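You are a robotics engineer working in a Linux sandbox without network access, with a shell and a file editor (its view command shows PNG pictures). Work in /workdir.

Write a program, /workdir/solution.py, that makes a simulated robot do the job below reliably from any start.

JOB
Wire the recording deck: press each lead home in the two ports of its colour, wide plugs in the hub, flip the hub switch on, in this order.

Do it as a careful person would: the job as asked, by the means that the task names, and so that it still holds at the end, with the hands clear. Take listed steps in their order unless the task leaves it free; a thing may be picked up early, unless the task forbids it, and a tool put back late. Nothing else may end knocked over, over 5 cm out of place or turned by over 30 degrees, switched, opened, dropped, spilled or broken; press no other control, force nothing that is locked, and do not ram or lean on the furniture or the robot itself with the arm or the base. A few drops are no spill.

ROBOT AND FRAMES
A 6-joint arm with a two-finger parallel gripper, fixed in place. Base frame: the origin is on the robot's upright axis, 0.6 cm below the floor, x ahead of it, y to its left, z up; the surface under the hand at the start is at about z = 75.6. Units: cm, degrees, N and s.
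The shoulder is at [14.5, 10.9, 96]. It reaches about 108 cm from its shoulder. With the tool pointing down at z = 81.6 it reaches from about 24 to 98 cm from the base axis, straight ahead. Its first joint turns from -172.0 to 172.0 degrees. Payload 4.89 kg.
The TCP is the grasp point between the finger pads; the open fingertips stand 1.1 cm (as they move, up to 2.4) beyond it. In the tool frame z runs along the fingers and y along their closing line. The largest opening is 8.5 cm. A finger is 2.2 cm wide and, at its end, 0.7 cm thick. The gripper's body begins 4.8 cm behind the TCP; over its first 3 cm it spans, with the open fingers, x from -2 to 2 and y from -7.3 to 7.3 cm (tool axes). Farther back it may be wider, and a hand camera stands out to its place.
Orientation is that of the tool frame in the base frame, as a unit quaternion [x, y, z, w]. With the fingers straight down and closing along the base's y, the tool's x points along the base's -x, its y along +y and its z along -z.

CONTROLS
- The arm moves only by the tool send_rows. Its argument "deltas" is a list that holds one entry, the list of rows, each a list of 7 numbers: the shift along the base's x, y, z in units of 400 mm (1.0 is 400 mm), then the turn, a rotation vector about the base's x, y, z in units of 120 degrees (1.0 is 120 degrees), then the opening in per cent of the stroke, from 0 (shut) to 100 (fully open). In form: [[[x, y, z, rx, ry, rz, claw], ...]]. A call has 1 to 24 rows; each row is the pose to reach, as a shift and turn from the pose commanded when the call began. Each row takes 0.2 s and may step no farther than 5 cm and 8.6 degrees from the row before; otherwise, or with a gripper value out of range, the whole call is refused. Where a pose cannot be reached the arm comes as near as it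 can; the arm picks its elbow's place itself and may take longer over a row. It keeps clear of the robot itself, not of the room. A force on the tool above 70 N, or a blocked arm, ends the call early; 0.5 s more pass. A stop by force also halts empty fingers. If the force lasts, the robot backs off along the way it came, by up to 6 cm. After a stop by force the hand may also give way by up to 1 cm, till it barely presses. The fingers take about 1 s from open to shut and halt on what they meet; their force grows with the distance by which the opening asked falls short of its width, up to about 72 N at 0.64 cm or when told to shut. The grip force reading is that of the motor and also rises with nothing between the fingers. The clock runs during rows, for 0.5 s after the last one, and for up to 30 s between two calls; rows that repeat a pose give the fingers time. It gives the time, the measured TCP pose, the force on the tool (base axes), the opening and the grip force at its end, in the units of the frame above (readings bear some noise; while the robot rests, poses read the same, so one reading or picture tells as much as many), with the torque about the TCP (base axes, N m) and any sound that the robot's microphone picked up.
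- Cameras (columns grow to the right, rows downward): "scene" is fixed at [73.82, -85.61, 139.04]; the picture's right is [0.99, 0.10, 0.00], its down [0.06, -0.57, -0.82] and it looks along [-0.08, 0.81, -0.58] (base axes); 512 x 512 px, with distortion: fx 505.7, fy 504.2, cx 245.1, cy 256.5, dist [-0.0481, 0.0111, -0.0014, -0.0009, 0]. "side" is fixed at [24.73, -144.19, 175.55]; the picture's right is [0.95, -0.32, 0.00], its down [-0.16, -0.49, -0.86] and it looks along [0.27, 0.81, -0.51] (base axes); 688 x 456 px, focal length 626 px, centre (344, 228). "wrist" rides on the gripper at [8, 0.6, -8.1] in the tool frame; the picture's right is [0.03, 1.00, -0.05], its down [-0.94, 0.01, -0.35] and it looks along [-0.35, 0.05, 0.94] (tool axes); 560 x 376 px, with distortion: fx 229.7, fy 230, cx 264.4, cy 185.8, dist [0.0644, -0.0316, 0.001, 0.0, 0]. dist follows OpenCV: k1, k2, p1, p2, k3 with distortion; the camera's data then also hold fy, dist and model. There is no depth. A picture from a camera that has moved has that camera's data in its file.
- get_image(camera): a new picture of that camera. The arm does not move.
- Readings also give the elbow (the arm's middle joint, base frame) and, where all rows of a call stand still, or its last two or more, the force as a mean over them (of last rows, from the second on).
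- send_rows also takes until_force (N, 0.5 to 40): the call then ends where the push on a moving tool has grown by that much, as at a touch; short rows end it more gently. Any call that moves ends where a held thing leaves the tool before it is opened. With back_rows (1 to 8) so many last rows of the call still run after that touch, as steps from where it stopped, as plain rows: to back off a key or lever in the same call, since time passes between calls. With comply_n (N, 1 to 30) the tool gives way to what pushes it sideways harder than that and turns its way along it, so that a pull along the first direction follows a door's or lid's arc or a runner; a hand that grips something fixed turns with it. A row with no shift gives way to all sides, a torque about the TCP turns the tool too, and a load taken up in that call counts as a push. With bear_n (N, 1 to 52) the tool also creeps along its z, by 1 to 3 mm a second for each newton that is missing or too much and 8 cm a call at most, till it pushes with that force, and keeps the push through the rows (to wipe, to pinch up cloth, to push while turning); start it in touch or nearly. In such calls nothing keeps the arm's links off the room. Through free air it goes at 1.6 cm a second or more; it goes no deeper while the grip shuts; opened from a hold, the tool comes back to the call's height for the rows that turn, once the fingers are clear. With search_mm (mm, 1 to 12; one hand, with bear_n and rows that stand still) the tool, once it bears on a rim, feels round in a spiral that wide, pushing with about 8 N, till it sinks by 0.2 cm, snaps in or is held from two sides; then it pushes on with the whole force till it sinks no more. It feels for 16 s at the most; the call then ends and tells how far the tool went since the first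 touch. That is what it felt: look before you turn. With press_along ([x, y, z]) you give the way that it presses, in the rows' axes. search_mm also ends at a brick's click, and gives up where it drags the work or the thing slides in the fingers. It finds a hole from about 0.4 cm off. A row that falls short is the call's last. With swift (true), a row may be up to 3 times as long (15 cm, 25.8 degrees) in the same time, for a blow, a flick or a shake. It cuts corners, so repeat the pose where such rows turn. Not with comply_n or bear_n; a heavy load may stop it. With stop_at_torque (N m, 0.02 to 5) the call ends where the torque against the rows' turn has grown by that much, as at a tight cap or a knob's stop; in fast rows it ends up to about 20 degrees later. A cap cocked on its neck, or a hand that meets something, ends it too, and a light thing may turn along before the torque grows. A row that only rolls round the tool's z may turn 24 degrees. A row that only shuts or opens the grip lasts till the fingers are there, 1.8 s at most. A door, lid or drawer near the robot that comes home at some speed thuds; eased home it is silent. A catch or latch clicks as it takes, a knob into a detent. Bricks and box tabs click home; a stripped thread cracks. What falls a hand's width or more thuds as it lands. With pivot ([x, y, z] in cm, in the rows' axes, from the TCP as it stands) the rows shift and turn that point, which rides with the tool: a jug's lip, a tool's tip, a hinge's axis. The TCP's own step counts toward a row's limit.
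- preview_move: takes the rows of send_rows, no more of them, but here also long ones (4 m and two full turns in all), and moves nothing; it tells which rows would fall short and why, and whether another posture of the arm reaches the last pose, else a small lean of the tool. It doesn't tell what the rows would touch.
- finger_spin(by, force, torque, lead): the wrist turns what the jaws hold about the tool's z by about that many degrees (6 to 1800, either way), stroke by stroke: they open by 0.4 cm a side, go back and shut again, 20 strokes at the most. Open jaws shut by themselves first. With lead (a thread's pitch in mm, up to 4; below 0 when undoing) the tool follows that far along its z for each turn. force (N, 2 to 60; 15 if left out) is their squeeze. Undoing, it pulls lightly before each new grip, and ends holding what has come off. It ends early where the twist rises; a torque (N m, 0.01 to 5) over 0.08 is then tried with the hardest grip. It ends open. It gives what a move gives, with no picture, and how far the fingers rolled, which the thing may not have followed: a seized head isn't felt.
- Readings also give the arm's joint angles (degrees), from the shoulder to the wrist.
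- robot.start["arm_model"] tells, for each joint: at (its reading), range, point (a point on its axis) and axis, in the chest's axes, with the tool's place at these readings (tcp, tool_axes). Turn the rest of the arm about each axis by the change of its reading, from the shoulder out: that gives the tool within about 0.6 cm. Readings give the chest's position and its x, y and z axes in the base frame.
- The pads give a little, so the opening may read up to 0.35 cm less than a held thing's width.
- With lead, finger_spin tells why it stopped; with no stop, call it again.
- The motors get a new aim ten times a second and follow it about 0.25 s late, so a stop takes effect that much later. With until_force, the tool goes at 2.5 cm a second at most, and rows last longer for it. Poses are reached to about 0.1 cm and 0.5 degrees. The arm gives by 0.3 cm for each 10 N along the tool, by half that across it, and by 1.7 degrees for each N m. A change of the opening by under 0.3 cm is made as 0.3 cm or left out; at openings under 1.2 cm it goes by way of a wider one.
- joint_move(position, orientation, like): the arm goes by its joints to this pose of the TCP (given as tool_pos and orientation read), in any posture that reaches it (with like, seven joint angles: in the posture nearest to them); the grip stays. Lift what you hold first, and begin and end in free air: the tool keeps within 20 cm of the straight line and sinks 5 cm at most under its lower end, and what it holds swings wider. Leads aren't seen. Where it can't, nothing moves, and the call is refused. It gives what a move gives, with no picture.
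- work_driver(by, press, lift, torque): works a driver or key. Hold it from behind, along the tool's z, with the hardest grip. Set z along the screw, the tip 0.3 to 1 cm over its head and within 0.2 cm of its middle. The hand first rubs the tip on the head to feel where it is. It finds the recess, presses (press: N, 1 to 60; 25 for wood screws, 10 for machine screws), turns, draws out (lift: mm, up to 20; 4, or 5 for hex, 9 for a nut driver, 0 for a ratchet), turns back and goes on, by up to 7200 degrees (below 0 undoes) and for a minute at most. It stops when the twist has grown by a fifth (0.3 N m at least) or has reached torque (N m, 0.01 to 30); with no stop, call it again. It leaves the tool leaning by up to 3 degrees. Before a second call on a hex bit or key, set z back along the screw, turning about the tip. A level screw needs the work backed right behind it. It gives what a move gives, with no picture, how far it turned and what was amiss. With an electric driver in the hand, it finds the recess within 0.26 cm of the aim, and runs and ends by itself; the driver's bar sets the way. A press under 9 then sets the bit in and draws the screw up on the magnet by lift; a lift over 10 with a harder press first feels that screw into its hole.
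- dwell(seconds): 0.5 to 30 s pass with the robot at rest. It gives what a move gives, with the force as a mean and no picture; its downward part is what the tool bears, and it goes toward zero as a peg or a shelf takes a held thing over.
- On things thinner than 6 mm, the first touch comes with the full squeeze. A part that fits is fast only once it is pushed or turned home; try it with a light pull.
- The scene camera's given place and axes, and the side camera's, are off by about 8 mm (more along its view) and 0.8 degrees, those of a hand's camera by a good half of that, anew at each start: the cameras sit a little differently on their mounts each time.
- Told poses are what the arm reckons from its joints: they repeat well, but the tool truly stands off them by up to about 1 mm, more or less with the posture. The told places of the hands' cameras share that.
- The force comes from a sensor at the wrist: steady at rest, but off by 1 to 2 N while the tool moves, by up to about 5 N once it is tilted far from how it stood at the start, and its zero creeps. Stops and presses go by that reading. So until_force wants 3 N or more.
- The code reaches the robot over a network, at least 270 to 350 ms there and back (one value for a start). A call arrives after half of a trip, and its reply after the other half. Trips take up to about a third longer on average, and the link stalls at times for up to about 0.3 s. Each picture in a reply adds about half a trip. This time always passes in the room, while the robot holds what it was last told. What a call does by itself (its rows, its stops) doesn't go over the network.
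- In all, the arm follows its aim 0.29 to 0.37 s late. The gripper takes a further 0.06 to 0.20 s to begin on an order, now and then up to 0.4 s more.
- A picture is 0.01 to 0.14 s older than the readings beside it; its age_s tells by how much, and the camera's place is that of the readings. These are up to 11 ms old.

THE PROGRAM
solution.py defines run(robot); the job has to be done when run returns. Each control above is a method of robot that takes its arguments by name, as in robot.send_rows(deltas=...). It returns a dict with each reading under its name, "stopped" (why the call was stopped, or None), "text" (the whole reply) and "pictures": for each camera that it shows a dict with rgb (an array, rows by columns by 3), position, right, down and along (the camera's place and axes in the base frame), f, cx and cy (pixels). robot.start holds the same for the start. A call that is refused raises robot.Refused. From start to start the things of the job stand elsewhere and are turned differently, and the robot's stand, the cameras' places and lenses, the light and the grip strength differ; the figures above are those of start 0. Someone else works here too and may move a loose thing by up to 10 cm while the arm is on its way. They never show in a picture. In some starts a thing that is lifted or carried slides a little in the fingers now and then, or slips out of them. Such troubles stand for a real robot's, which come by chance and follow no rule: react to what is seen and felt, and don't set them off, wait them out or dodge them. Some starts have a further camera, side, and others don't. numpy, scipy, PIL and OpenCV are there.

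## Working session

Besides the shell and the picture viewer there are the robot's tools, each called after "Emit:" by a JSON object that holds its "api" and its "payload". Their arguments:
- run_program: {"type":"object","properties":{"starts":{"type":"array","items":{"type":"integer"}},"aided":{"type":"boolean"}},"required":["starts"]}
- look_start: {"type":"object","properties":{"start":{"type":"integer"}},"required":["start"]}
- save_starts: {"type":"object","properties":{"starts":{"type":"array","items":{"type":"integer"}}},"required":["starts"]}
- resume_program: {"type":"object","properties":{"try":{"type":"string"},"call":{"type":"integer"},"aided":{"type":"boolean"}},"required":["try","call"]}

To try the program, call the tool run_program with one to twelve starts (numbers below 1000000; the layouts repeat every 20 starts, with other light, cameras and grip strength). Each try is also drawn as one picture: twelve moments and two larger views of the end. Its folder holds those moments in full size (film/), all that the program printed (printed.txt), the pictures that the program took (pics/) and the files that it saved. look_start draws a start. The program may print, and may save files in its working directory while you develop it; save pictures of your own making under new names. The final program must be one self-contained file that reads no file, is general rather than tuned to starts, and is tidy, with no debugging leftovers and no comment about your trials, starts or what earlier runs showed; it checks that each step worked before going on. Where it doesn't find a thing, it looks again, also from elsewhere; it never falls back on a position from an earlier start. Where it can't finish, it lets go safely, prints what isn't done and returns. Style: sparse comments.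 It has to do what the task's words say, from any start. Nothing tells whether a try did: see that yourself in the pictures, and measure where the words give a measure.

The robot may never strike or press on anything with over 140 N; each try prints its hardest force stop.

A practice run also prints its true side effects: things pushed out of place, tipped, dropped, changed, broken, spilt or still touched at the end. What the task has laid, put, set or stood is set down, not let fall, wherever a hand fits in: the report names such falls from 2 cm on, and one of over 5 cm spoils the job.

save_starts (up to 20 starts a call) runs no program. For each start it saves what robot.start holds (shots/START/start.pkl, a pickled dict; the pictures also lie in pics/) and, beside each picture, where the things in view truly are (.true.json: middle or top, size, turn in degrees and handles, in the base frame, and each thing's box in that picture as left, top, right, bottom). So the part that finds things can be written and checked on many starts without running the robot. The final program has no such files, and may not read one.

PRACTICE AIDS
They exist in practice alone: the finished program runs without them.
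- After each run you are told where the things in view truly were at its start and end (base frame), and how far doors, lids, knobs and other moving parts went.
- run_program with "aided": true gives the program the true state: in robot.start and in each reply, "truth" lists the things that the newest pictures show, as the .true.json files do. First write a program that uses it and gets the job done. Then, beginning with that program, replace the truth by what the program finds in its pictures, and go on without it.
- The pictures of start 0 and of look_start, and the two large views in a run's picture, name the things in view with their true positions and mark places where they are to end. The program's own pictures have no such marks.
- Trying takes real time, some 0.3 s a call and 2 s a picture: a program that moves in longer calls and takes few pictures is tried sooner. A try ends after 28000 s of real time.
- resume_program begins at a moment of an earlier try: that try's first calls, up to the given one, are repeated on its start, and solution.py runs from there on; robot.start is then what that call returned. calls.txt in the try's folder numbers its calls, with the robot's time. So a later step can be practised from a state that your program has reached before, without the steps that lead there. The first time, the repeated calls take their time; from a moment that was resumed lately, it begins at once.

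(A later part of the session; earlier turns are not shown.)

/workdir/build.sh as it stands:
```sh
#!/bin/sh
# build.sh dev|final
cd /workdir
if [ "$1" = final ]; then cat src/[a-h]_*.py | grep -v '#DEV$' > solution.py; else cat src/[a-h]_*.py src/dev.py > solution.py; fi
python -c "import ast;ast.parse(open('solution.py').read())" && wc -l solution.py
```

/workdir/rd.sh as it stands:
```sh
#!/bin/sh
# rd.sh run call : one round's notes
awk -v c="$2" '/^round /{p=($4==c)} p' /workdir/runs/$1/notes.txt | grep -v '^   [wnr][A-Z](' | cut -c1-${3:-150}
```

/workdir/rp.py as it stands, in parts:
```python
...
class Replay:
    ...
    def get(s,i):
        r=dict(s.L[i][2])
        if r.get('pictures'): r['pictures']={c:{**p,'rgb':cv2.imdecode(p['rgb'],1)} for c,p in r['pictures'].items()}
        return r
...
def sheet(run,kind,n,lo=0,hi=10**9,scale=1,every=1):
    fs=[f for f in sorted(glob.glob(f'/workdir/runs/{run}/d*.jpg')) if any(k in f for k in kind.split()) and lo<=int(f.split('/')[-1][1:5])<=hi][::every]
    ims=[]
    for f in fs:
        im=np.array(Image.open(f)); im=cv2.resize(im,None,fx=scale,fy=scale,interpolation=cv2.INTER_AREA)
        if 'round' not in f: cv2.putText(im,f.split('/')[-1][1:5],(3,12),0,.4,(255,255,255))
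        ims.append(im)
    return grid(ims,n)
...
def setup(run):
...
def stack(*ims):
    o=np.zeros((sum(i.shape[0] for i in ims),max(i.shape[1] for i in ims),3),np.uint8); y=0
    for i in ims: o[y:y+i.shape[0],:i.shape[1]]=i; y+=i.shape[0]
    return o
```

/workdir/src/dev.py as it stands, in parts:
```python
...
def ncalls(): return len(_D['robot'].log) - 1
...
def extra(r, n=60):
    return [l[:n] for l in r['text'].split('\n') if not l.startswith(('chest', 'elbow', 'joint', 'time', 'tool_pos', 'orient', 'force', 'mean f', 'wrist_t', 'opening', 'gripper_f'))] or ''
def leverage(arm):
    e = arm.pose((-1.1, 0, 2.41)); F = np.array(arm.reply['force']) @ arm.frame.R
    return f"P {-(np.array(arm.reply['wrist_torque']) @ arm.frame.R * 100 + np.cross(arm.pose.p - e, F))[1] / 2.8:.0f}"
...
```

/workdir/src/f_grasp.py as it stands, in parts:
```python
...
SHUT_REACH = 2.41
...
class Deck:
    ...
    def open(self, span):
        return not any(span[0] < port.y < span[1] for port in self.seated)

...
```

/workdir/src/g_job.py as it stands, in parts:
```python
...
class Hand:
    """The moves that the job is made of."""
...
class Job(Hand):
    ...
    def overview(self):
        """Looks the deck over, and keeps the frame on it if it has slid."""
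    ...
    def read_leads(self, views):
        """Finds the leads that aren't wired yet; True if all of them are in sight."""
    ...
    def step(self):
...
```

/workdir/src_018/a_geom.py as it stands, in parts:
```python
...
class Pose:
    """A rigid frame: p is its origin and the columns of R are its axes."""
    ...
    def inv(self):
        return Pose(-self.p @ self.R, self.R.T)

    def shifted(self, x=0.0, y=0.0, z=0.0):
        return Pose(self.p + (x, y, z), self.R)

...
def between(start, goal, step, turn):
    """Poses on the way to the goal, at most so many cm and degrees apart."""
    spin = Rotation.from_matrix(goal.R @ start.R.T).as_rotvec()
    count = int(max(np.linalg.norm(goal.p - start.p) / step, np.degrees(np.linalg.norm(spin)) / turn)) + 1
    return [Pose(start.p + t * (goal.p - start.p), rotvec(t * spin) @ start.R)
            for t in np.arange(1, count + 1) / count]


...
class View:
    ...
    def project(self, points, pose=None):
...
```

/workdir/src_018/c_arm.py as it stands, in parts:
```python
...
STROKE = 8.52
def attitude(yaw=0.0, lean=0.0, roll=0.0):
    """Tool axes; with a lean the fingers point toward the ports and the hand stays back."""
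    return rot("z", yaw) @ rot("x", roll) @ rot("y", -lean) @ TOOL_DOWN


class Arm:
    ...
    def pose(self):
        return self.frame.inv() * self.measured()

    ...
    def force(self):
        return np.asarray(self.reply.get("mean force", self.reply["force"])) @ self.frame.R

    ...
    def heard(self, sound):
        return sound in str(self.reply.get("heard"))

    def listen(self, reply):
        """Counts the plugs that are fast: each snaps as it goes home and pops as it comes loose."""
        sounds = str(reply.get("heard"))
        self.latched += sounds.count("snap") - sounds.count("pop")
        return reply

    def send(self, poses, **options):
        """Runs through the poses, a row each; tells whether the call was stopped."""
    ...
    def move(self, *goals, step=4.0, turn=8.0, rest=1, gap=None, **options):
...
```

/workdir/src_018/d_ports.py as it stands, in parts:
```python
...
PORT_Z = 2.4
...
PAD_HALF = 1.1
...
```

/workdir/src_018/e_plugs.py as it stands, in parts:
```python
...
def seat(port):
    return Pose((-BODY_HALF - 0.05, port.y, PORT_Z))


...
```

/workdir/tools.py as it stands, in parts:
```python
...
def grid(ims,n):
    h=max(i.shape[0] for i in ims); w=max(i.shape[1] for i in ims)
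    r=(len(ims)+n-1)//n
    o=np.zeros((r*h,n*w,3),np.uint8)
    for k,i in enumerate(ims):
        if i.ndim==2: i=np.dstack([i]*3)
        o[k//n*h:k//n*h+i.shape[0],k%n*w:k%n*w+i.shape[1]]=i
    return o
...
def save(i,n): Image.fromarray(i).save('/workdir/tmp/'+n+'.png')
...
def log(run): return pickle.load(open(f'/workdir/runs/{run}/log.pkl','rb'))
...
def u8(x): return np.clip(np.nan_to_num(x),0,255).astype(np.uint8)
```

```bash
cd /workdir && cat > lv.py <<'E'
import sys,glob,re
for d in sorted(glob.glob(f'/workdir/runs/{sys.argv[1]}*'),key=lambda d:int(d.split('start')[-1])):
    for r in re.split(r'\nround ',open(d+'/notes.txt').read())[1:]:
        if '@' not in r: continue
        m=re.search(r'-> (\w+) (\w+) (?:to )?(\S+)',r); h=re.findall(r'held \[ *(\S+).*pitch (\S+) score (\S+) kept (\S+) true \[ *(\S+).*tilt (\d+)',r)
        st=re.findall(r'\n      (?:jab )?-?\d\.\d\d \[(.*?)\] \[(.*?)\]',r)
        print(d.split('start')[-1],r.split()[2],m[1][0]+m[2][0].upper(),m[3],'held',' '.join(h[-1]) if h else '','F',' '.join(f'{float(x):.0f}' for x in st[-1][1].split()) if st else '',end=' ')
        for a,p,y,t in re.findall(r'@(\w+) .*plug \[(.*?)\] yaw (\S+) tilt (\S+)',r)[:3]:
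            p=[float(x) for x in p.split()]; print(f'| {a} x{p[0]:.2f} z{p[2]:.1f} y{y} t{t}',end=' ')
        print('OK' if 'snap' in r else 'FAIL',r.count('@touch'))
E
python lv.py 026; ./rd.sh 026_start14 416 | tail -12; grep -n "Kind(" src/*.py
```

```text
1 419 nR 27.5 held 0. 2.1 0.66 0.59 -0.14 89 F -7 -1 1 | back x-1.15 z2.3 y6 t3 | down x-1.14 z1.9 y7 t16 | touch x-1.09 z1.8 y-1 t20 FAIL 3
1 500 nR 27.5 held 0.04 0.4 0.62 0.58 -0.17 90 F -7 -1 1 | back x-1.27 z2.3 y6 t3 | down x-1.26 z2.1 y8 t10 | touch x-1.30 z2.0 y-1 t12 FAIL 3
1 582 nR 27.5 held 0.3 1.2 0.66 0.58 -0.19 90 F -7 -1 1 | back x-1.31 z2.3 y6 t5 | down x-1.30 z2.1 y8 t11 | touch x-1.35 z2.0 y-1 t12 OK 2
1 639 wW -8.5 held 0.29 13.1 0.40 0.29 -0.37 90 F -13 1 -4 | back x-2.62 z0.5 y-9 t0 | down x-2.62 z0.5 y-9 t0 | touch x-1.69 z0.6 y-7 t0 FAIL 3
1 753 wW -8.5 held 0.4 13.8 0.41 0.27 -0.4 90 F -13 0 -3 | back x-2.52 z0.5 y1 t0 | down x-2.52 z0.5 y1 t0 | touch x-1.90 z0.6 y1 t1 FAIL 3
1 837 wW -8.5 held 0.38 12.2 0.46 0.33 -0.45 90 F -12 -0 -5 | back x-2.57 z0.5 y1 t0 | down x-2.57 z0.5 y1 t0 | touch x-1.94 z0.6 y1 t0 FAIL 3
1 1113 rB -27.2 held  F -5 2 -1 FAIL 0
1 1191 rB -27.2 held  F -10 1 -3 OK 2
3 413 nR 27.5 held 0.05 0.5 0.60 0.56 -0.14 90 F -6 0 2 | back x-1.04 z2.4 y-0 t0 | down x-1.04 z2.4 y1 t0 | touch x-1.04 z2.3 y-0 t1 OK 1
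3 624 rO -20.5 held 0.03 -0.2 0.46 0.41 -0.2 86 F -9 1 5 | back x-0.96 z2.5 y-0 t-4 | down x-0.89 z2.5 y-0 t-4 | touch x-0.89 z2.5 y1 t-2 OK 2
4 196 nG 14.5 held 0.01 0.8 0.64 0.61 -0.05 90 F -6 -0 2 | back x-2.39 z0.4 y-14 t0 | down x-2.39 z0.4 y-14 t0 | touch x-1.32 z0.4 y-11 t-1 FAIL 3
4 308 nG 14.5 held -0.03 0.5 0.58 0.56 0.01 90 F -6 -0 2 | back x-1.11 z2.2 y-1 t2 | down x-1.11 z2.2 y-1 t2 | touch x-1.11 z2.1 y-1 t5 OK 1
4 518 nY 21.0 held -0.06 -0.2 0.73 0.73 0.02 90 F -6 1 1 | back x-1.05 z2.2 y11 t4 | down x-1.05 z2.2 y11 t4 | touch x-1.08 z2.1 y1 t6 OK 1
4 598 rO -20.5 held -0.01 0.1 0.53 0.52 0.62 90 F -6 2 2 | back x-0.83 z2.4 y1 t0 | down x-0.83 z2.4 y1 t0 | touch x-0.83 z2.4 y1 t1 OK 2
4 716 rB -27.2 held  F -3 0 -0 FAIL 3
4 794 rB -27.2 held  F -6 -0 2 OK 1
4 926 rB -1.7 held  F -6 0 -0 FAIL 3
4 1088 rB -1.7 held  F -5 -0 -1 FAIL 3
4 1197 rB -1.7 held  F -5 -1 1 FAIL 3
7 691 nY 21.0 held -0. 1.9 0.69 0.67 -0.19 87 F -8 -0 2 | back x-1.26 z2.3 y1 t2 | down x-1.26 z2.3 y2 t2 | touch x-1.26 z2.3 y-0 t4 OK 1
14 416 nR 27.5 held 0.07 0.3 0.66 0.57 -0.13 90 F -9 -1 1 FAIL 0
14 843 rO -20.5 held 0.05 -0.6 0.55 0.54 0.55 90 F -11 -1 3 | back x-1.03 z2.2 y-1 t3 | down x-1.03 z2.2 y-1 t3 | touch x-1.03 z2.2 y0 t3 OK 2
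15 646 rO -20.5 held 0.02 0.4 0.38 0.28 0.14 72 F -14 2 -1 | back x-1.24 z0.6 y-18 t0 | down x-1.24 z0.8 y-18 t7 | touch x-1.14 z0.8 y-17 t8 FAIL 1
15 740 rO -20.5 held 0.13 0.4 0.43 0.43 -0.37 94 F -11 -2 -3 | back x-1.23 z2.3 y-1 t3 | down x-1.23 z2.3 y-1 t3 | touch x-1.23 z2.3 y-1 t3 FAIL 3
15 816 aG 14.5 held  F  | back x-1.52 z2.4 y6 t2 | down x-1.52 z2.4 y6 t2 | touch x-1.29 z2.3 y0 t3 FAIL 3
   carried [-0.2  -1.23  0.38] 1.28 
   held [ 0.07  0.02 -0.  ] pitch 0.3 score 0.66 kept 0.57 true [-0.13 -0.13 -0.05] -0 tilt 90
      -0.65 [-0.64 -0.05 -0.02] [-0.31 -0.23 -0.07] 1.28 
      -0.30 [-0.43 -0.05 -0.03] [-3.43  0.04  0.49] 1.28 
      0.05 [-0.22 -0.02  0.01] [-9.06 -0.09 -0.17] 1.28 
      jab -0.52 [ 0.34 -0.02 -0.04] [-0.03 -0.3   2.9 ] 
      0.63 [ 0.37 -0.02 -0.  ] [-8.56 -0.68  0.59] 1.28 
     @back [-2.92  0.04  2.24] 
     @down [-2.91  0.19  1.17] 
   shut 0.0 41.4 
   FAILED
  shift [ 0.4   0.   -0.32] [ 0.39 -0.04 -0.33] 26 19
src/e_plugs.py:4:WIDE = Kind("wide", 0.85, 0.45, 0.15, 1.0, 0.6)
src/e_plugs.py:5:NARROW = Kind("narrow", 0.65, 0.45, 0.15, 0.8, 0.42)
src/e_plugs.py:6:JACK = Kind("round", 0.6, 0.55, 0.33, 1.5, 0.18)
src/e_plugs.py:7:BARREL = Kind("round", 0.6, 0.55, 0.33, 1.0, 0.25)
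```

```bash
cd /workdir && f(){ ./rd.sh $1 $2 130 | grep -v "seat \|shift\|plan\|lever -3\|lever -6\|lever -12\|lever 0\|score.*grasp\|close\|landed\|carried" | sed 's/  */ /g'; }; f 026_start15 646; f 026_start15 740; f 026_start15 816;  f 026_start4 716 | head -12; f 026_start4 926| head -14; f 026_start4 1197| head -14; f 026_start1 1113; python - <<'E'
from rp import *
save(stack(sheet('026_start4','round',2,794,1200,.7,every=2),grid([sheet('026_start4','held',1,lo,lo+20,0.65) for lo in (716,794,926,1088,1197)]+[sheet('026_start1','held',1,lo,lo+14,0.65) for lo in (639,753,837,1113)]+[sheet('026_start15','held',1,lo,lo+14,0.65) for lo in (646,740)],6)),'a')
E
```

```text
round 19 call 646 t 1386 seated 9 latched 9 slid 0.0
 -> round orange to -20.5
 grasp cost 0.01 firm True body True gap 2.24 [-0.45 -0. 0.22] skew -0 lean 8 z -0.25 true [ 0.11 0.02 -0.03] 1 tilt 72
 shut 1.21 28.5 
 held [-0.06 0.1 -0. ] pitch 2.0 score 0.43 kept 0.36 true [ 0.2 -0.12 -0.04] 0 tilt 72
 -1.35 [-1.44 0.01 0.06] [-3.71 0.31 -0.59] 1.21 
 -1.00 [-1.41 0. 0.09] [-13.41 1.11 1.44] 1.21 
 held [0.02 0.02 0. ] pitch 0.4 score 0.38 kept 0.28 true [ 0.14 -0.09 0.01] 0 tilt 72
 search [-1.06 -0.23 0.64] [-7.73 0.2 -0.64] 1.21 ['the tool went since the first touch: [0.37, -0.16, 0.58]', 'stopped in ro
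 -0.96 [-1.03 0.12 -0. ] [-2.79 2.32 -0.06] 1.21 
 -0.61 [-1.01 0.12 0.01] [-13.88 2.4 1.16] 1.21 
 -0.26 [-0.7 0.09 0.01] [-15.78 2.46 1.29] 1.21 
 0.09 [-0.47 0.06 0.02] [-20.27 0.54 1.35] 1.21 
 jab -0.72 [ 0.04 0.08 -0.1 ] [-2.07 0.34 1.6 ] 
 0.43 [ 0.07 0.07 -0.07] [-13.5 2.42 -1.09] 1.21 
 @back [-3.27 0.03 2.18] plug [-1.24 0.25 0.61] yaw -18 tilt 0
 @down [-3.27 0.05 0.24] plug [-1.24 0.25 0.81] yaw -18 tilt 7
 @touch [-2.97 0.03 0.37] plug [-1.14 -0.66 0.81] yaw -17 tilt 8
 lever -9 [-3.07 -0.07 0.03] [-11.45 3.07 24.24] P 2 
 @lifted [-3.31 0.08 0.95] plug [-1.05 -0.77 0.71] yaw -22 tilt 3
 shut 0.0 22.1 
 FAILED
round 21 call 740 t 1591 seated 9 latched 9 slid 0.7
 -> round orange to -20.5
 grasp cost 0.01 firm True body True gap 2.14 [-0.45 0.05 0.22] skew -0 lean 8 z 0.55 true [-0.17 -0.07 0.16] 0 tilt 94
 shut 1.21 29.2 
 held [0.13 0.04 0.01] pitch 0.4 score 0.43 kept 0.43 true [-0.37 -0.07 0.13] 1 tilt 94
 -1.35 [-1.3 0.04 0. ] [ 0.06 0.37 -1.35] 1.21 
 -1.00 [-1.03 -0.05 0.03] [-1.15 0.13 -1.66] 1.21 
 -0.65 [-1.02 -0.05 0.06] [-12.54 0.95 -0.24] 1.21 
 -0.30 [-0.42 -0.07 -0.21] [-6.64 -1.22 -4.34] 1.21 
 jab -0.64 [ 0.09 -0.06 -0.23] [-1.11 -2.27 -1. ] 
 0.51 [ 0.12 -0.06 -0.22] [-11.24 -2.08 -3.39] 1.21 
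 @back [-3.21 0.03 2.21] plug [-1.23 -0.14 2.31] yaw -1 tilt 3
 @down [-3.19 0.04 -0.02] plug [-1.23 -0.14 2.31] yaw -1 tilt 3
 @touch [-2.94 0.03 0.13] plug [-1.23 -0.14 2.31] yaw -1 tilt 3
 lever -9 [-3.26 -0.06 0.05] [-23.69 6.34 30.33] P 28 
 @lifted [-3.32 0.01 0.68] plug [-1.21 -0.04 2.41] yaw -2 tilt 2
 @touch [-2.93 -0.03 0.11] plug [-1.21 -0.04 2.31] yaw -2 tilt 3
 lever -9 [-3.19 -0.08 0.03] [-25.92 5.27 43.86] P 36 
 @lifted [-3.27 -0.01 0.7 ] plug [-1.21 -0.04 2.41] yaw -2 tilt 2
 @touch [-2.92 0.01 0.15] plug [-1.23 -0.14 2.31] yaw -1 tilt 3
 lever -9 [-3.19 -0.18 0.04] [-23.61 4.98 45.65] P -2 
 @lifted [-3.2 -0.02 0.58] plug [-1.13 -0.15 2.51] yaw -1 tilt -3
 shut 0.55 12.4 
 holds
round 22 call 816 t 1742 seated 10 latched 9 slid 0.9
 -> again green 14.5 0.16
 @back [-3.55 -0.04 2.13] plug [-1.52 -0.26 2.38] yaw 6 tilt 2
 @down [-3.52 -0.05 -0.04] plug [-1.52 -0.26 2.38] yaw 6 tilt 2
 @touch [-2.68 0.06 0.1 ] plug [-1.29 -0.09 2.28] yaw 0 tilt 3
 lever -9 [-2.97 -0.03 0.03] [-24.51 1.16 32.98] P 36 
 @lifted [-3.04 -0.09 0.62] plug [-1.29 -0.09 2.38] yaw 0 tilt 0
 @touch [-2.62 -0.02 0.06] plug [-1.29 -0.09 2.38] yaw 0 tilt 1
 lever -9 [-2.9 -0. 0.03] [-29.95 -0.09 48.61] P 48 
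 @lifted [-2.97 -0.04 0.58] plug [-1.29 -0.09 2.38] yaw 0 tilt 0
 @touch [-2.61 0.01 0.01] plug [-1.29 -0.09 2.38] yaw 0 tilt 0
 lever -9 [-2.93 -0.05 -0. ] [-29.66 -0.82 48.05] P 24 
 @lifted [-3.04 -0. 0.59] plug [-1.29 -0.09 2.38] yaw 0 tilt 0
 shut 0.55 27.0 
 holds
round 18 call 716 t 1490 seated 8 latched 8 slid 0.8
 -> round blue to -27.2
 grasp cost 0.00 firm True body True gap 2.24 [-0.45 0. 0.22] skew 0 lean 8 z 0.55 
 shut 1.2 29.1 
 held [-0.08 -0. -0. ] pitch 0.4 score 0.51 kept 0.49 
 -0.85 [-0.88 -0. 0.01] [-0.14 0.38 0.17] 1.2 
 -0.50 [-0.57 0.02 0.04] [-4.59 0.29 0.23] 1.2 
 jab -0.72 [ 0.1 -0.02 -0.27] [ 0.52 0.37 -0.1 ] 
 0.43 [ 0.33 -0.02 -0.08] [-3.27 0.3 -0.3 ] 1.2 
 @back [-3.06 0.01 2.23] 
 @down [-3.03 -0.01 -0.02] 
 @touch [-2.06 0.04 0.1 ] 
round 23 call 926 t 1889 seated 9 latched 9 slid 1.8
 -> round blue to -1.7
 grasp cost 1.35 firm True body True gap 2.24 PART [-1.5 -0.7 1.2] [-0.8 0. 0.11] skew 0 lean 2 z 0.55 
 shut 1.2 28.7 
 held [-0.03 -0. -0. ] pitch -0.1 score 0.55 kept 0.55 
 -0.85 [-0.92 0.05 -0. ] [-0.64 0.03 0.54] 1.2 
 -0.50 [-0.68 0.02 -0.03] [-5. -0.48 0.8 ] 1.2 
 -0.15 [-0.5 -0.01 -0.07] [-7.94 -1.02 -0.55] 1.2 
 jab -0.72 [-0.05 0.02 -0.23] [-0.42 0.66 0.2 ] 
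 0.43 [ 0.2 -0. -0.1] [-6.37 0.14 -0.18] 1.2 
 @back [-3.22 0.02 2.22] 
 @down [-3.2 -0.01 0.24] 
 @touch [-2.35 0.08 0.33] 
 lever -9 [-2.35 0.04 -0.01] [-10.47 2.62 22.64] P 9 
round 29 call 1197 t 2424 seated 9 latched 9 slid 1.2
 -> round blue to -1.7
 grasp cost 0.00 firm True body True gap 2.24 [-0.45 0. 0.22] skew -0 lean 8 z 0.55 
 shut 1.12 29.0 
 held [-0.04 -0. -0. ] pitch 0.3 score 0.44 kept 0.43 
 -0.85 [-0.89 0.03 0.01] [-0.71 0.27 -0.07] 1.08 
 -0.50 [-0.62 -0.05 0.01] [-3.24 0.02 -0.56] 1.08 
 -0.15 [-0.38 0.02 -0.02] [-7.65 -0.02 -1.82] 1.08 
 jab -0.64 [ 0.21 0.02 -0.1 ] [1.7 1.02 1.4 ] 
 0.51 [ 0.24 0.03 -0.07] [-5.13 -0.68 0.53] 1.08 
 @back [-3.18 -0.02 2.3 ] 
 @down [-3.14 -0. 0.27] 
 @touch [-2.53 -0.02 0.33] 
 lever -9 [-2.57 -0.04 -0.02] [-11.25 -2.92 22.82] P 4 
round 25 call 1113 t 2301 seated 11 latched 11 slid 1.8
 -> round blue to -27.2
 grasp cost 0.03 firm True body True gap 2.24 [-0.45 0. 0.22] skew -0 lean 8 z -0.25 
 shut 1.2 27.9 
 held [-0.1 -0.02 -0.01] pitch 0.7 score 0.40 kept 0.35 
 -0.85 [-1.09 -0.01 0.03] [-6.72 0.07 1.26] 1.2 
 -0.50 [-0.87 -0.02 -0.01] [-11.73 0.3 1.61] 1.2 
 held [ 0.01 -0.02 0. ] pitch 0.0 score 0.39 kept 0.36 
 search [-0.33 0.03 0.57] [-7.29 -0.1 0.46] 1.2 ['the tool went since the first touch: [0.53, -0.01, 0.58]', 'stopped in row
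 -0.23 [-0.36 0.05 -0.03] [-1.81 2.79 -0.89] 1.2 
 0.12 [-0.32 0.04 -0.01] [-11.96 3.33 2.5 ] 1.2 
 jab -0.72 [-0.02 -0.01 -0.17] [-1.11 1.57 0.9 ] 
 0.43 [ 0.18 0.02 -0.01] [-5.32 1.51 -0.76] 1.2 
 @back [-3.24 -0.04 2.21] 
 @down [-3.29 0.02 0.18] 
 shut 0.0 18.0 
 FAILED
```

View /workdir/tmp/a.png

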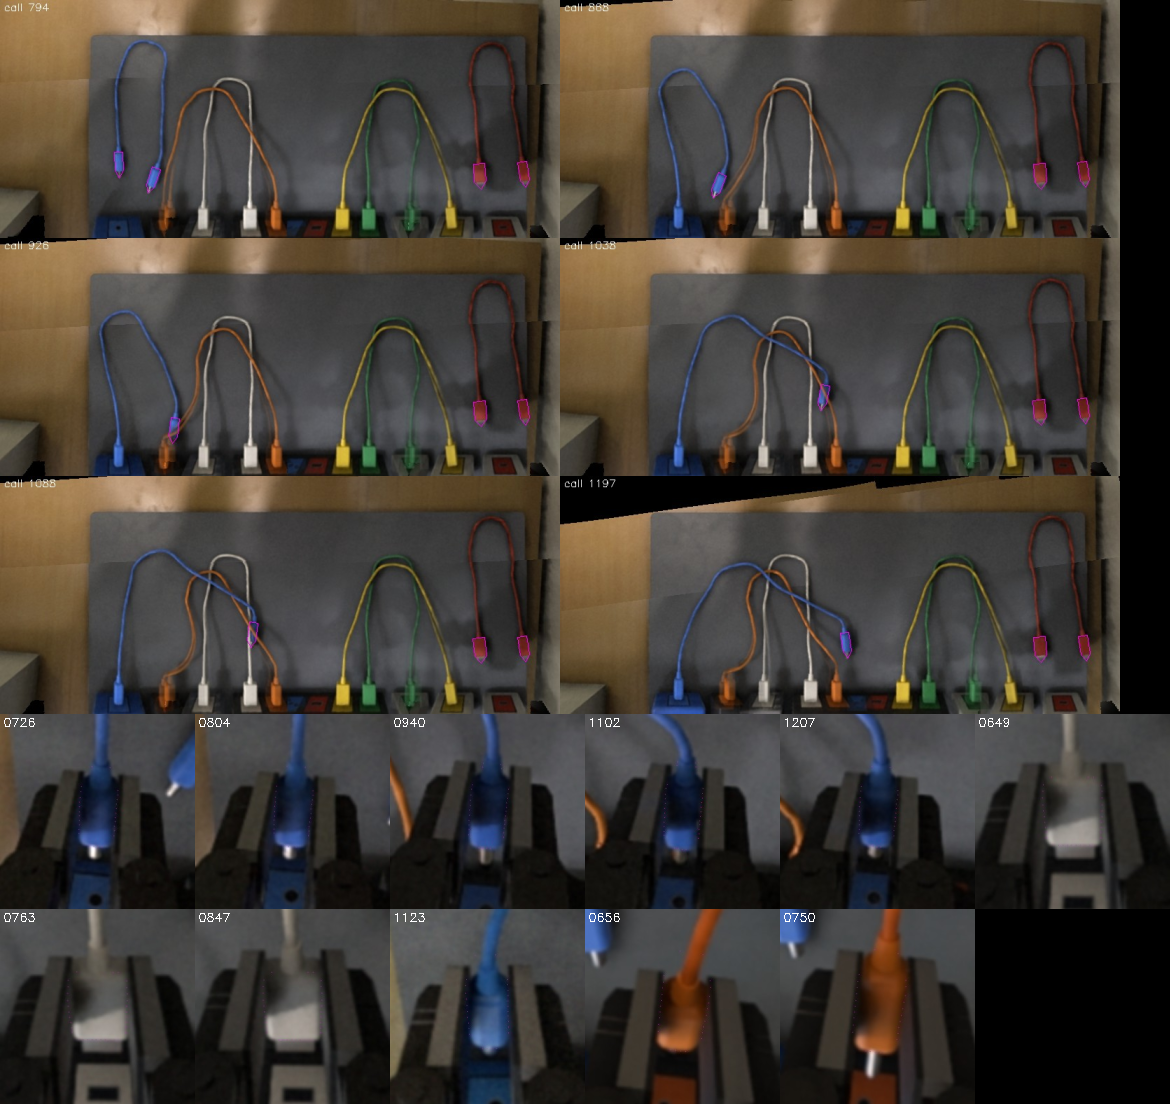

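```bash
cd /workdir && ls -la src/x*.py; cat src/x8.py; for r in 021_start4 023_start4 022_start3; do echo == $r; grep -v "seat \|shift\|plan\|score.*grasp\|close\|landed\|carried" runs/$r/notes.txt | cut -c1-140 | sed 's/  */ /g' | sed -n 5,32p; done
```

```text
-rw-r--r-- 1 agent agent 2772 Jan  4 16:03 src/x1.py
-rw-r--r-- 1 agent agent  994 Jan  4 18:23 src/x2.py
-rw-r--r-- 1 agent agent 2026 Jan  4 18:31 src/x3.py
-rw-r--r-- 1 agent agent 1669 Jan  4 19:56 src/x4.py
-rw-r--r-- 1 agent agent 1222 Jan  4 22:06 src/x5.py
-rw-r--r-- 1 agent agent  399 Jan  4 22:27 src/x6.py
-rw-r--r-- 1 agent agent 1944 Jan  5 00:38 src/x7.py
-rw-r--r-- 1 agent agent 1394 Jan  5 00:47 src/x8.py
-rw-r--r-- 1 agent agent 2364 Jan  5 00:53 src/x9.py

def _tell(self, port, s):
    arm = self.arm
    r = arm.robot.get_image(camera='wrist'); t = ''; ref = []
    for q in r['truth']:
        P = arm.frame.inv()(q['centre'])
        if q['name'] == f'{port.kind.name} {port.colour} plug' and abs(P[1] - port.y) < 4:
            t = f"plug {P - (0, port.y, 0)} yaw {(q['yaw'] - arm.frame.yaw) % 180 - 90:.0f} tilt {q['tilt'] - 90}"
        elif 'plug' in q['name'] and port.colour not in q['name'] and abs(P[1] - port.y) < 15: ref.append(P[0])
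    print(s, arm.pose((-1.1, 0, 2.41)) - (0, port.y, 0), arm.force.round(0), arm.reply['opening'], extra(arm.reply, 18), t, f'ref {np.mean(ref):.2f}')
def push2(self, home, tip):
    arm = self.arm
    port = min(self.deck.ports, key=lambda p: abs(p.y - home.p[1]))
    for depth in (-0.65, -0.3):
        arm.move(home.shifted(x=depth), step=0.2, rest=2)
    onset = arm.pose.p[0] - home.p[0] + arm.force[0] / 30
    _tell(self, port, f'onset {onset:.2f}')
    for jab in (1.4, 2.0, 2.8):
        arm.move(home.shifted(x=onset, z=-0.3), step=0.2, rest=2); _tell(self, port, 'ready')
        arm.send([home.shifted(x=onset + x, z=-0.3) for x in (jab, 0.8, 0.8)]); _tell(self, port, f'jab {jab}')
        if arm.heard('snap'): break
        onset = arm.pose.p[0] - home.p[0] + arm.force[0] / 30
    raise LookupError
Hand.push = push2
def experiment(job):
    job.read_leads(job.overview()); job.step()
== 021_start4
 held [-0.06 0. -0. ] pitch 0.8 score 0.59 kept 0.58 true [ 0.03 0.05 -0.09] -180 tilt 90
 -0.65 [-0.71 0.02 0.02] [-1.37 0.31 0.62] 1.27 
 -0.30 [-0.53 0.05 0.01] [-7.37 -0.39 0.63] 1.27 
 0.05 [-0.09 -0. 0.02] [-5.87 -0.53 -0.56] 1.27 
 0.39 [0.22 0.02 0.01] [-7.32 -0.38 0.15] 1.27 
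 0.59 [0.39 0. 0.03] [-7.48 -0.34 0.39] 1.27 
 0.79 [0.56 0. 0.01] [-7.89 -0.25 0.28] 1.27 
 0.99 [0.76 0.02 0.02] [-7.76 -0.36 0.24] 1.27 
== 023_start4
 held [-0.04 0.02 -0. ] pitch 0.3 score 0.62 kept 0.61 true [-0. -0.03 -0.1 ] 180 tilt 90
Traceback (most recent call last):
 File "solution.py", line 1803, in run
 try: _run(robot)
 ~~~~^^^^^^^
 File "solution.py", line 1821, in _run
 register(job); experiment(job)
 ~~~~~~~~~~^^^^^
 File "solution.py", line 1847, in experiment
 job.read_leads(job.overview()); job.step()
 ~~~~~~~~^^
 File "solution.py", line 1609, in step
 done = self.advance(lead, any(touch(lead, other) > 0.5 for other in leads if other is not lead))
 File "solution.py", line 1596, in advance
 if self.wire(plug, port, grasp):
 ~~~~~~~~~^^^^^^^^^^^^^^^^^^^
 File "solution.py", line 1531, in wire
 File "solution.py", line 1333, in press
 return self.push(home, port.kind.tip)
 ~~~~~~~~~^^^^^^^^^^^^^^^^^^^^^
 File "solution.py", line 1844, in push2
 raise LookupError
LookupError

== 022_start3
 held [-0.03 0. -0.01] pitch 1.0 score 0.66 kept 0.63 true [-0.12 -0.01 -0.03] 180 tilt 91
 -0.65 [-0.63 0.08 -0.03] [-0.41 0.11 -0.82] 1.29 
 -0.30 [-0.47 0.09 -0.03] [-6.24 -0.57 0.68] 1.29 
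 0.05 [-0.16 0.05 0.01] [-8.46 -0.84 0.73] 1.29 
 0.40 [ 0.19 0.05 -0.03] [-8.19 -0.85 1.18] 1.29 
 FAILED
```

```bash
cd /workdir && for r in 021_start4 023_start4 024_start3 025_start3; do echo == $r; cut -c1-150 runs/$r/printed.txt | sed 's/  */ /g' | head -16; done
```

```text
== 021_start4
pushed [0.16 0.04 2.37] [-8. -0. 0.] 1.27 plug [-0.64 0.01 2.31] yaw 0 tilt 0
back [-2.66 0. 2.41] [1. 0. 0.] 3.4 plug [-0.64 0.01 2.31] yaw 0 tilt 1
down [-2.63 0. 0.18] [ 0. -0. 0.] 3.4 plug [-0.64 0.01 2.31] yaw 0 tilt 1
narrow [-2.65 0.03 0.29] [0. 0. 0.] 0.8 plug [-0.64 0.01 2.31] yaw 0 tilt 1
floor [-2.65 0.01 -0.03] [ 1. -0. 1.] 0.8 ['stopped in row 7: '] plug [-0.64 0.01 2.21] yaw 0 tilt 4
touch [-1.94 0.05 -0.02] [-1. -0. -0.] 0.8 ['stopped in row 11:'] plug [-0.64 0.01 2.11] yaw 0 tilt 5
0 [-1.93 0.03 -0.03] [-9. 1. 26.] 0.76 plug [-0.64 0.01 2.11] yaw 0 tilt 5
-3 [-1.94 0.04 -0.04] [-12. -0. 27.] 0.76 plug [-0.52 0.08 2.11] yaw -1 tilt 5
-6 [-1.92 0.02 -0.04] [-11. 0. 26.] 0.76 plug [-0.42 0.06 2.11] yaw -1 tilt 5
-9 [-1.91 0.05 -0.03] [-9. -0. 27.] 0.76 ['heard: snap'] plug [-0.23 0.01 2.11] yaw -1 tilt 6
== 023_start4
onset -0.73 [-1.12 0.03 2.37] [-7. 0. 0.] 1.27 plug [-1.88 0.03 2.31] yaw 0 tilt 0 ref -5.94
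ready [-1.24 0.07 2.33] [-0. 0. 4.] 1.27 plug [-1.97 0.06 2.31] yaw 0 tilt 1 ref -5.94
jab 1.4 [-0.34 0.04 2.34] [2. 1. 3.] 1.27 plug [-1.15 0.05 2.31] yaw 0 tilt 1 ref -5.51
ready [-0.34 0.04 2.34] [-5. 0. 6.] 1.27 plug [-1.15 0.05 2.31] yaw 0 tilt 0 ref -5.51
jab 2.0 [0.52 0.04 2.04] [ 1. 0. -0.] 1.27 plug [-0.23 0.01 2.01] yaw 0 tilt 0 ref -4.81
ready [0.51 0.04 2.04] [ 1. 1. -0.] 1.27 plug [-0.23 0.01 2.01] yaw 0 tilt 0 ref -4.81
jab 2.8 [1.37 0. 2.09] [ 1. 1. -0.] 1.27 plug [ 0.6 -0.01 2.11] yaw 0 tilt 0 ref -4.18
EXC
== 024_start3
onset -0.59 [-1.13 -0.03 2.34] [-5. -0. -0.] 1.29 plug [-1.88 -0.04 2.39] yaw -0 tilt 0 ref -1.33
ready [-1.19 -0.03 2.31] [0. 0. 4.] 1.29 plug [-1.95 -0.11 2.29] yaw -0 tilt 1 ref -1.33
jab 1.4 [-0.53 0.03 2.34] [-3. 2. 5.] 1.29 ['heard: snap'] plug [-1.24 0.03 2.29] yaw 1 tilt 1 ref -1.23
EXC
== 025_start3
pushed [-1.04 0.08 2.32] [-7. -0. -1.] 1.29 plug [-1.81 0.03 2.39] yaw -0 tilt 0 ref -1.33
tilted [-1.02 0.08 2.45] [-2. 2. -1.] 1.29 plug [-1.81 0.03 2.59] yaw -0 tilt -6 ref -1.33
released [-0.99 0.02 2.54] [-0. 0. -0.] 2.35 plug [-1.81 -0.25 2.29] yaw 10 tilt 2 ref -1.33
back [-3.67 -0.42 2.62] [ 1. -0. 0.] 2.35 plug [-1.6 -0.89 1.79] yaw 26 tilt 16 ref -1.33
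down [-3.65 -0.43 0.15] [ 0. -0. 3.] 2.35 ['stopped in row 11:'] plug [-1.67 -0.54 0.99] yaw 30 tilt 23 ref -1.33
narrow [-3.73 -0.04 0.24] [ 1. -0. 1.] 0.73 plug [-1.73 0.81 0.79] yaw 37 tilt 16 ref -1.33
touch [-2.25 0.01 0.23] [-0. -0. 1.] 0.73 plug [-1.09 1.58 0.69] yaw 66 tilt 13 ref -1.33
lift [-2.17 -0.02 0.68] [-0. 0. -0.] 0.73 plug [-1.09 1.58 0.89] yaw 66 tilt 9 ref -1.33
off [-2.52 0.04 0.67] [0. 0. 0.] 0.73 plug [-1.23 1.58 0.59] yaw 56 tilt 7 ref -1.33
down [-2.58 0.01 0.25] [-0. -0. 1.] 0.73 plug [-1.3 1.51 0.69] yaw 54 tilt 13 ref -1.33
touch [-2.29 0. 0.26] [-1. 1. 2.] 0.73 plug [-1.09 1.72 0.69] yaw 61 tilt 13 ref -1.33
0 [-2.25 -0. -0.02] [-7. -2. 23.] 0.73 plug [-1.16 1.65 0.89] yaw 62 tilt 21 ref -1.33
-3 [-2.25 0.03 -0.03] [-7. -2. 24.] 0.73 plug [-1.09 1.72 0.89] yaw 63 tilt 20 ref -1.33
-6 [-2.24 0.03 -0.02] [-7. -2. 24.] 0.73 plug [-1.09 1.72 0.89] yaw 64 tilt 19 ref -1.33
-9 [-2.26 0.04 -0.02] [-8. -2. 24.] 0.73 plug [-1.09 1.72 0.89] yaw 65 tilt 19 ref -1.33
-12 [-2.25 0.02 -0.06] [-8. -2. 25.] 0.73 plug [-1.09 1.72 0.89] yaw 65 tilt 19 ref -1.33
```

```bash
cd /workdir && cat > src/x10.py <<'E'

def _tell(self, port, s):
    arm = self.arm
    r = arm.listen(arm.robot.get_image(camera='wrist')); t = ''; ref = []
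    _Im.fromarray(np.asarray(r['pictures']['wrist']['rgb'], np.uint8)).save(f'x{ncalls():04d}.jpg')
    for q in r['truth']:
        P = arm.frame.inv()(q['centre'])
        if q['name'] == f'{port.kind.name} {port.colour} plug' and abs(P[1] - port.y) < 4:
            t = f"plug {P - (0, port.y, 0)} yaw {(q['yaw'] - arm.frame.yaw) % 180 - 90:.0f} tilt {q['tilt'] - 90}"
        elif 'plug' in q['name'] and port.colour not in q['name'] and abs(P[1] - port.y) < 15: ref.append(P[0])
    print(s, f"t{arm.reply['time'] % 100:.1f}", arm.pose((-1.1, 0, 2.41)) - (0, port.y, 0), arm.force.round(0), leverage(arm), arm.reply['opening'], extra(arm.reply, 18), t, f'ref {np.mean(ref):.2f}')
def push2(self, home, tip):
    arm = self.arm
    port = min(self.deck.ports, key=lambda p: abs(p.y - home.p[1]))
    hold = home.inv() * seat(port)
    for depth in (-0.65, -0.3):
        arm.move(home.shifted(x=depth), step=0.2, rest=2)
    _tell(self, port, 'pushed')
    arm.move(arm.pose.shifted(x=-0.08), rest=2)
    _tell(self, port, 'relaxed')
    edge, roll = Pose((-PAD_HALF, 0, SHUT_REACH)), 0
    def stance(x, z, lean=0.0):
        return Pose((x, port.y + (PORT_Z - z) * np.radians(roll), z), attitude(0, lean, roll)) * edge.inv()
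    x = (arm.pose * hold).p[0] - 0.65
    here, low, w = arm.pose, stance(x, 0.1), 2 * port.kind.half_width
    seq = [(here, w + 1.0), (here, w + 1.0), (between(here, low, 9, 5)[0], w + 1.0), (low, w + 1.0), (low, w + 1.0), (low, w - 0.25), (low, w - 0.25)]
    rows = [[*((arm.frame * p).p - arm.aim.p) / 40, *Rotation.from_matrix((arm.frame * p).R @ arm.aim.R.T).as_rotvec(degrees=True) / 120, 100 * g / STROKE] for p, g in seq]
    arm.reply = arm.listen(arm.robot.send_rows(deltas=[np.array(rows).tolist()])); arm.aim = arm.frame * low; arm.gap = w - 0.25
    _tell(self, port, 'regrip')
    for lean in range(0, -19, -3):
        arm.move(stance(x + 0.15, 0.1, lean).shifted(z=-1.5), step=0.3, turn=1.5, rest=2)
        _tell(self, port, f'lean {lean}')
        if arm.heard('snap'): break
    raise LookupError
Hand.push = push2
def experiment(job):
    job.read_leads(job.overview()); job.step()
E
grep -n "round.*call \(19[0-9]\)" runs/018_start4/notes.txt; grep -n "round.*call \(38[0-9]\)" runs/018_start3/notes.txt; python mkres.py x10 1 018_start4:196 018_start3:388
```

```text
54:round 5 call 196 t 451 seated 0 latched 0 slid 0.0
139:round 11 call 388 t 878 seated 4 latched 4 slid 0.0
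1897 solution.py
```

Emit:
{"api": "resume_program", "payload": {"try": "018_start3", "call": 387, "aided": true}}

```text
start 3: the program ran to its end; ended at 960 s after 46 calls; force stops 0; side effects: rd red b is still touched; picture: runs/027_start3/film.png
truly, at the start (base frame, cm): red lead middle [41.6, 45.8, 75.5]; wide red plug middle [47.0, 55.7, 75.7], turned -45.0 degrees; narrow red plug middle [49.9, 52.7, 75.7], turned -44.0 degrees; yellow lead middle [19.1, 74.0, 75.4]; wide yellow plug middle [29.5, 78.1, 75.7], turned -112.0 degrees; narrow yellow plug middle [29.8, 71.0, 75.7], turned -100.0 degrees; green lead middle [57.9, 30.9, 75.5]; wide green plug middle [58.2, 41.0, 75.7], turned -36.0 degrees; narrow green plug middle [65.9, 40.3, 75.7], turned -11.0 degrees; white lead middle [36.1, 54.5, 75.7]; wide white plug middle [44.8, 62.7, 75.8], turned -18.0 degrees; narrow white plug middle [42.5, 59.8, 75.7], turned -36.0 degrees; orange lead middle [47.5, 40.2, 75.5]; round orange plug middle [53.4, 50.8, 75.8], turned -39.0 degrees; round orange plug middle [58.4, 43.8, 75.8], turned -65.0 degrees; blue lead middle [30.3, 62.2, 75.5]
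truly, at the end (base frame, cm): red lead middle [27.3, 62.8, 75.6]; wide red plug middle [40.7, 54.6, 75.7], turned 85.0 degrees; narrow red plug middle [27.8, 79.0, 75.7], turned 166.0 degrees; yellow lead middle [30.8, 63.6, 77.0]; wide yellow plug middle [44.3, 64.5, 77.6], turned 135.0 degrees; narrow yellow plug middle [33.0, 75.5, 77.7], turned 136.0 degrees; green lead middle [31.5, 62.2, 76.6]; wide green plug middle [41.9, 66.8, 77.6], turned 135.0 degrees; narrow green plug middle [37.6, 71.0, 77.6], turned 135.0 degrees; white lead middle [47.5, 37.8, 75.5]; wide white plug middle [54.3, 48.1, 75.7], turned -21.0 degrees; narrow white plug middle [56.6, 41.1, 75.7], turned -41.0 degrees; orange lead middle [53.4, 31.7, 75.6]; round orange plug middle [59.0, 41.7, 75.8], turned -45.0 degrees; round orange plug middle [63.8, 37.0, 75.8], turned -51.0 degrees; blue lead middle [56.2, 30.2, 75.5]
pushed t35.4 [-1.17  0.07  2.33] [-3.  0. -2.] P -2 1.29  plug [-1.95  0.03  2.39] yaw 1 tilt 0 ref -1.33
relaxed t37.5 [-1.23  0.11  2.32] [ 0. -1. -1.] P -1 1.29  plug [-2.02  0.1   2.39] yaw 1 tilt 0 ref -1.33
regrip t40.9 [-2.34 -0.15  0.87] [ 3. -3. 12.] P -6 1.09  plug [-2.52 -0.39  0.39] yaw 31 tilt 0 ref -1.33
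lean 0 t44.1 [-2.33 -0.13  0.85] [-9. -8. 42.] P -12 1.12  plug [-2.52 -0.39  0.39] yaw 31 tilt 0 ref -1.33
lean -3 t46.5 [-2.33 -0.13  0.8 ] [-11.  -8.  41.] P -5 1.12  plug [-2.52 -0.39  0.39] yaw 31 tilt 0 ref -1.33
lean -6 t49.2 [-2.29 -0.16  0.81] [-10.  -8.  41.] P -1 0.87  plug [-2.52 -0.39  0.39] yaw 31 tilt 0 ref -1.33
lean -9 t51.8 [-2.29 -0.13  0.8 ] [-9. -9. 41.] P 1 0.84  plug [-2.52 -0.39  0.39] yaw 31 tilt 0 ref -1.33
lean -12 t54.3 [-2.28 -0.14  0.79] [-10.  -8.  42.] P 1 0.84  plug [-2.52 -0.39  0.39] yaw 31 tilt 0 ref -1.33
lean -15 t56.9 [-2.28 -0.13  0.8 ] [-9. -8. 42.] P 5 0.84  plug [-2.52 -0.39  0.39] yaw 31 tilt 0 ref -1.33
lean -18 t59.4 [-2.28 -0.13  0.79] [-9. -7. 42.] P 4 0.87  plug [-2.52 -0.39  0.39] yaw 31 tilt 0 ref -1.33
EXC
```

```bash
cd /workdir && python - <<'E'
s=open('src/x10.py').read()
s=s.replace("""    arm.move(arm.pose.shifted(x=-0.08), rest=2)
    _tell(self, port, 'relaxed')
""","""    arm.reply = arm.robot.dwell(seconds=15); _tell(self, port, 'dwelt')
    for depth in (0, 0.3):
        arm.move(home.shifted(x=depth), step=0.2, rest=2); _tell(self, port, 'more')
    arm.send([home.shifted(x=1.3)] * 3); _tell(self, port, 'step')
""")
open('src/x10.py','w').write(s)
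E
python mkres.py x10 1 018_start4:196 018_start3:388
```

```text
1897 solution.py
```

Emit:
{"api": "resume_program", "payload": {"try": "018_start4", "call": 195, "aided": true}}

```text
start 4: the program ran to its end; ended at 538 s after 48 calls; force stops 0; side effects: rd panel is still touched; rd green b is still touched; picture: runs/028_start4/film.png
truly, at the start (base frame, cm): red lead middle [60.5, 23.1, 77.1]; wide red plug middle [67.6, 33.0, 77.4], turned -44.0 degrees; narrow red plug middle [72.4, 20.9, 77.4], turned -92.0 degrees; yellow lead middle [51.7, 52.3, 77.1]; wide yellow plug middle [63.0, 55.3, 77.4], turned -79.0 degrees; narrow yellow plug middle [61.7, 52.1, 77.4], turned -73.0 degrees; green lead middle [60.6, 9.2, 77.4]; wide green plug middle [71.6, 6.8, 77.4], turned -119.0 degrees; narrow green plug middle [68.8, 1.6, 77.4], turned -124.0 degrees; white lead middle [55.8, 33.6, 77.1]; wide white plug middle [64.1, 39.0, 77.4], turned -77.0 degrees; narrow white plug middle [67.6, 35.9, 77.4], turned -72.0 degrees; orange lead middle [60.2, 11.5, 77.2]; round orange plug middle [69.5, 14.7, 77.5], turned -85.0 degrees; round orange plug middle [72.2, 13.5, 77.5], turned -75.0 degrees; blue lead middle [53.1, 45.6, 77.2]
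truly, at the end (base frame, cm): red lead middle [65.2, 3.2, 77.3]; wide red plug middle [76.3, 1.8, 77.4], turned 105.0 degrees; narrow red plug middle [74.9, 10.0, 77.4], turned 108.0 degrees; yellow lead middle [53.3, 53.4, 77.1]; wide yellow plug middle [64.2, 55.8, 77.4], turned -83.0 degrees; narrow yellow plug middle [64.0, 51.1, 77.4], turned -89.0 degrees; green lead middle [57.4, 41.5, 77.6]; wide green plug middle [66.6, 36.1, 77.4], turned 87.0 degrees; narrow green plug middle [69.3, 45.4, 79.2], turned 104.0 degrees; white lead middle [59.4, 16.8, 77.1]; wide white plug middle [68.6, 23.0, 77.4], turned -77.0 degrees; narrow white plug middle [71.1, 16.3, 77.4], turned -74.0 degrees; orange lead middle [50.4, 53.9, 77.4]; round orange plug middle [59.7, 49.7, 77.5], turned 80.0 degrees; round orange plug middle [62.6, 52.6, 77.5], turned 76.0 degrees; blue lead middle [62.9, 1.4, 77.2]
pushed t98.2 [-1.14  0.03  2.36] [-7.  1.  0.] P -0 1.27  plug [-1.88  0.03  2.31] yaw 0 tilt 0 ref -5.94
dwelt t14.6 [-1.12  0.03  2.35] [-7.  1.  0.] P -0 1.27  plug [-1.88  0.03  2.31] yaw 0 tilt 0 ref -5.94
more t16.8 [-0.89  0.01  2.38] [-8.  1. -0.] P -2 1.27  plug [-1.68 -0.02  2.31] yaw 0 tilt 0 ref -5.76
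more t19.0 [-0.6  -0.02  2.34] [-8.  1.  0.] P 0 1.27  plug [-1.37  0.    2.31] yaw 0 tilt 0 ref -5.49
step t21.1 [ 0.49 -0.05  2.35] [-6. -1.  0.] P 1 1.27  plug [-0.25 -0.09  2.31] yaw 0 tilt 0 ref -4.60
regrip t24.9 [-0.87 -0.    0.11] [1. 0. 0.] P -2 1.27  plug [-0.23  0.01  2.21] yaw -1 tilt 3 ref -4.60
lean 0 t27.8 [-0.85 -0.02 -0.05] [-11.  -2.  29.] P -8 1.27  plug [-0.23  0.01  2.11] yaw -1 tilt 5 ref -4.60
lean -3 t30.2 [-0.86 -0.02 -0.02] [-11.  -2.  28.] P 9 1.27  plug [-0.23  0.01  2.11] yaw -1 tilt 5 ref -4.60
lean -6 t32.6 [-0.85 -0.01 -0.04] [-12.  -2.  28.] P 14 1.27  plug [-0.13 -0.02  2.11] yaw -1 tilt 5 ref -4.60
lean -9 t34.9 [-0.84 -0.02 -0.04] [-12.  -3.  28.] P 11 1.27  plug [-0.03 -0.05  2.11] yaw -1 tilt 5 ref -4.60
lean -12 t37.3 [-0.82  0.01 -0.05] [-12.  -3.  30.] P 12 1.27 ['heard: snap'] plug [ 0.06 -0.07  2.21] yaw -1 tilt 5 ref -4.60
EXC
```

```bash
cd /workdir && grep "seat orange\|^round 2[0-9]" runs/026_start15/notes.txt; ./rd.sh 026_start15 740 | sed 's/  */ /g' | sed -n 14,24p; grep -h "   seat " runs/026_*/notes.txt | sed 's/\[/ /' | awk '{k=$2" "int($3); n[k]++; s[k]+=$4; if(!(k in lo)||$4<lo[k])lo[k]=$4; if(!(k in hi)||$4>hi[k])hi[k]=$4} END{for(k in n) print k,n[k],s[k]/n[k],lo[k],hi[k]}' | sort; python - <<'E'
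from rp import *
R,arm,deck,view,rounds=setup('026_start15')
ims=[]
for c in (709,816,943):
    vs=view.all(c); v=min(vs,key=lambda v:abs(v.pose.p[1]+20.5)); q=v.project(np.array([-1,-20.5,2.4]))
    ims.append(cv2.resize(cv2.getRectSubPix(u8(v.rgb),(100,100),(float(q[0]),float(q[1]))),None,fx=4,fy=4,interpolation=cv2.INTER_CUBIC))
save(grid(ims,3),'a')
L=log('028_start4'); print([r.get('gripper_force') for _,_,r in L[-16:]])
E
```

```text
round 20 call 709 t 1528 seated 9 latched 9 slid 0.7
round 21 call 740 t 1591 seated 9 latched 9 slid 0.7
round 22 call 816 t 1742 seated 10 latched 9 slid 0.9
   seat orange -20.5 [-0.44  0.08  0.01] 0.86 [0.99 0.99 0.98]
round 23 call 875 t 1856 seated 10 latched 9 slid 0.9
   seat orange -20.5 [-0.46  0.05 -0.04] 0.84 [0.99 0.97 0.99]
round 24 call 909 t 1916 seated 11 latched 11 slid 0.9
   seat orange -20.5 [-0.5   0.04 -0.04] 0.83 [0.99 0.99 0.99]
round 25 call 943 t 1987 seated 12 latched 12 slid 0.9
   seat orange -20.5 [-0.48  0.06 -0.04] 0.86 [0.99 0.99 0.97]
 -0.65 [-1.02 -0.05 0.06] [-12.54 0.95 -0.24] 1.21 
 -0.30 [-0.42 -0.07 -0.21] [-6.64 -1.22 -4.34] 1.21 
 jab -0.64 [ 0.09 -0.06 -0.23] [-1.11 -2.27 -1. ] 
 0.51 [ 0.12 -0.06 -0.22] [-11.24 -2.08 -3.39] 1.21 
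 @back [-3.21 0.03 2.21] plug [-1.23 -0.14 2.31] yaw -1 tilt 3
 @down [-3.19 0.04 -0.02] plug [-1.23 -0.14 2.31] yaw -1 tilt 3
 @touch [-2.94 0.03 0.13] plug [-1.23 -0.14 2.31] yaw -1 tilt 3
 lever 0 [-2.93 0. 0.05] [-6.88 4.4 28.4 ] P -18 
 lever -3 [-2.96 -0.02 0.05] [-14.21 5.04 27.92] P 24 
 lever -6 [-3.1 -0.04 0.04] [-18.53 6.37 29.34] P 23 
 lever -9 [-3.26 -0.06 0.05] [-23.69 6.34 30.33] P 28 
blue -27 6 -0.04 -0.18 0.22
green 14 62 -0.123548 -0.29 0.22
green 8 14 0.132143 -0.05 0.23
orange -20 9 -0.265556 -0.5 0.15
red 1 2 0.185 0.14 0.23
red 27 16 -0.109375 -0.21 0.17
white -14 3 0.0666667 -0.16 0.21
white -8 18 0.0411111 -0.05 0.14
yellow 21 14 -0.152143 -0.33 0.36
yellow 5 9 0.0977778 -0.28 0.29
[28.1, None, 28.8, None, 15.5, None, 15.4, None, 14.7, None, 15.4, None, 15.9, None, 15.7, None]
```

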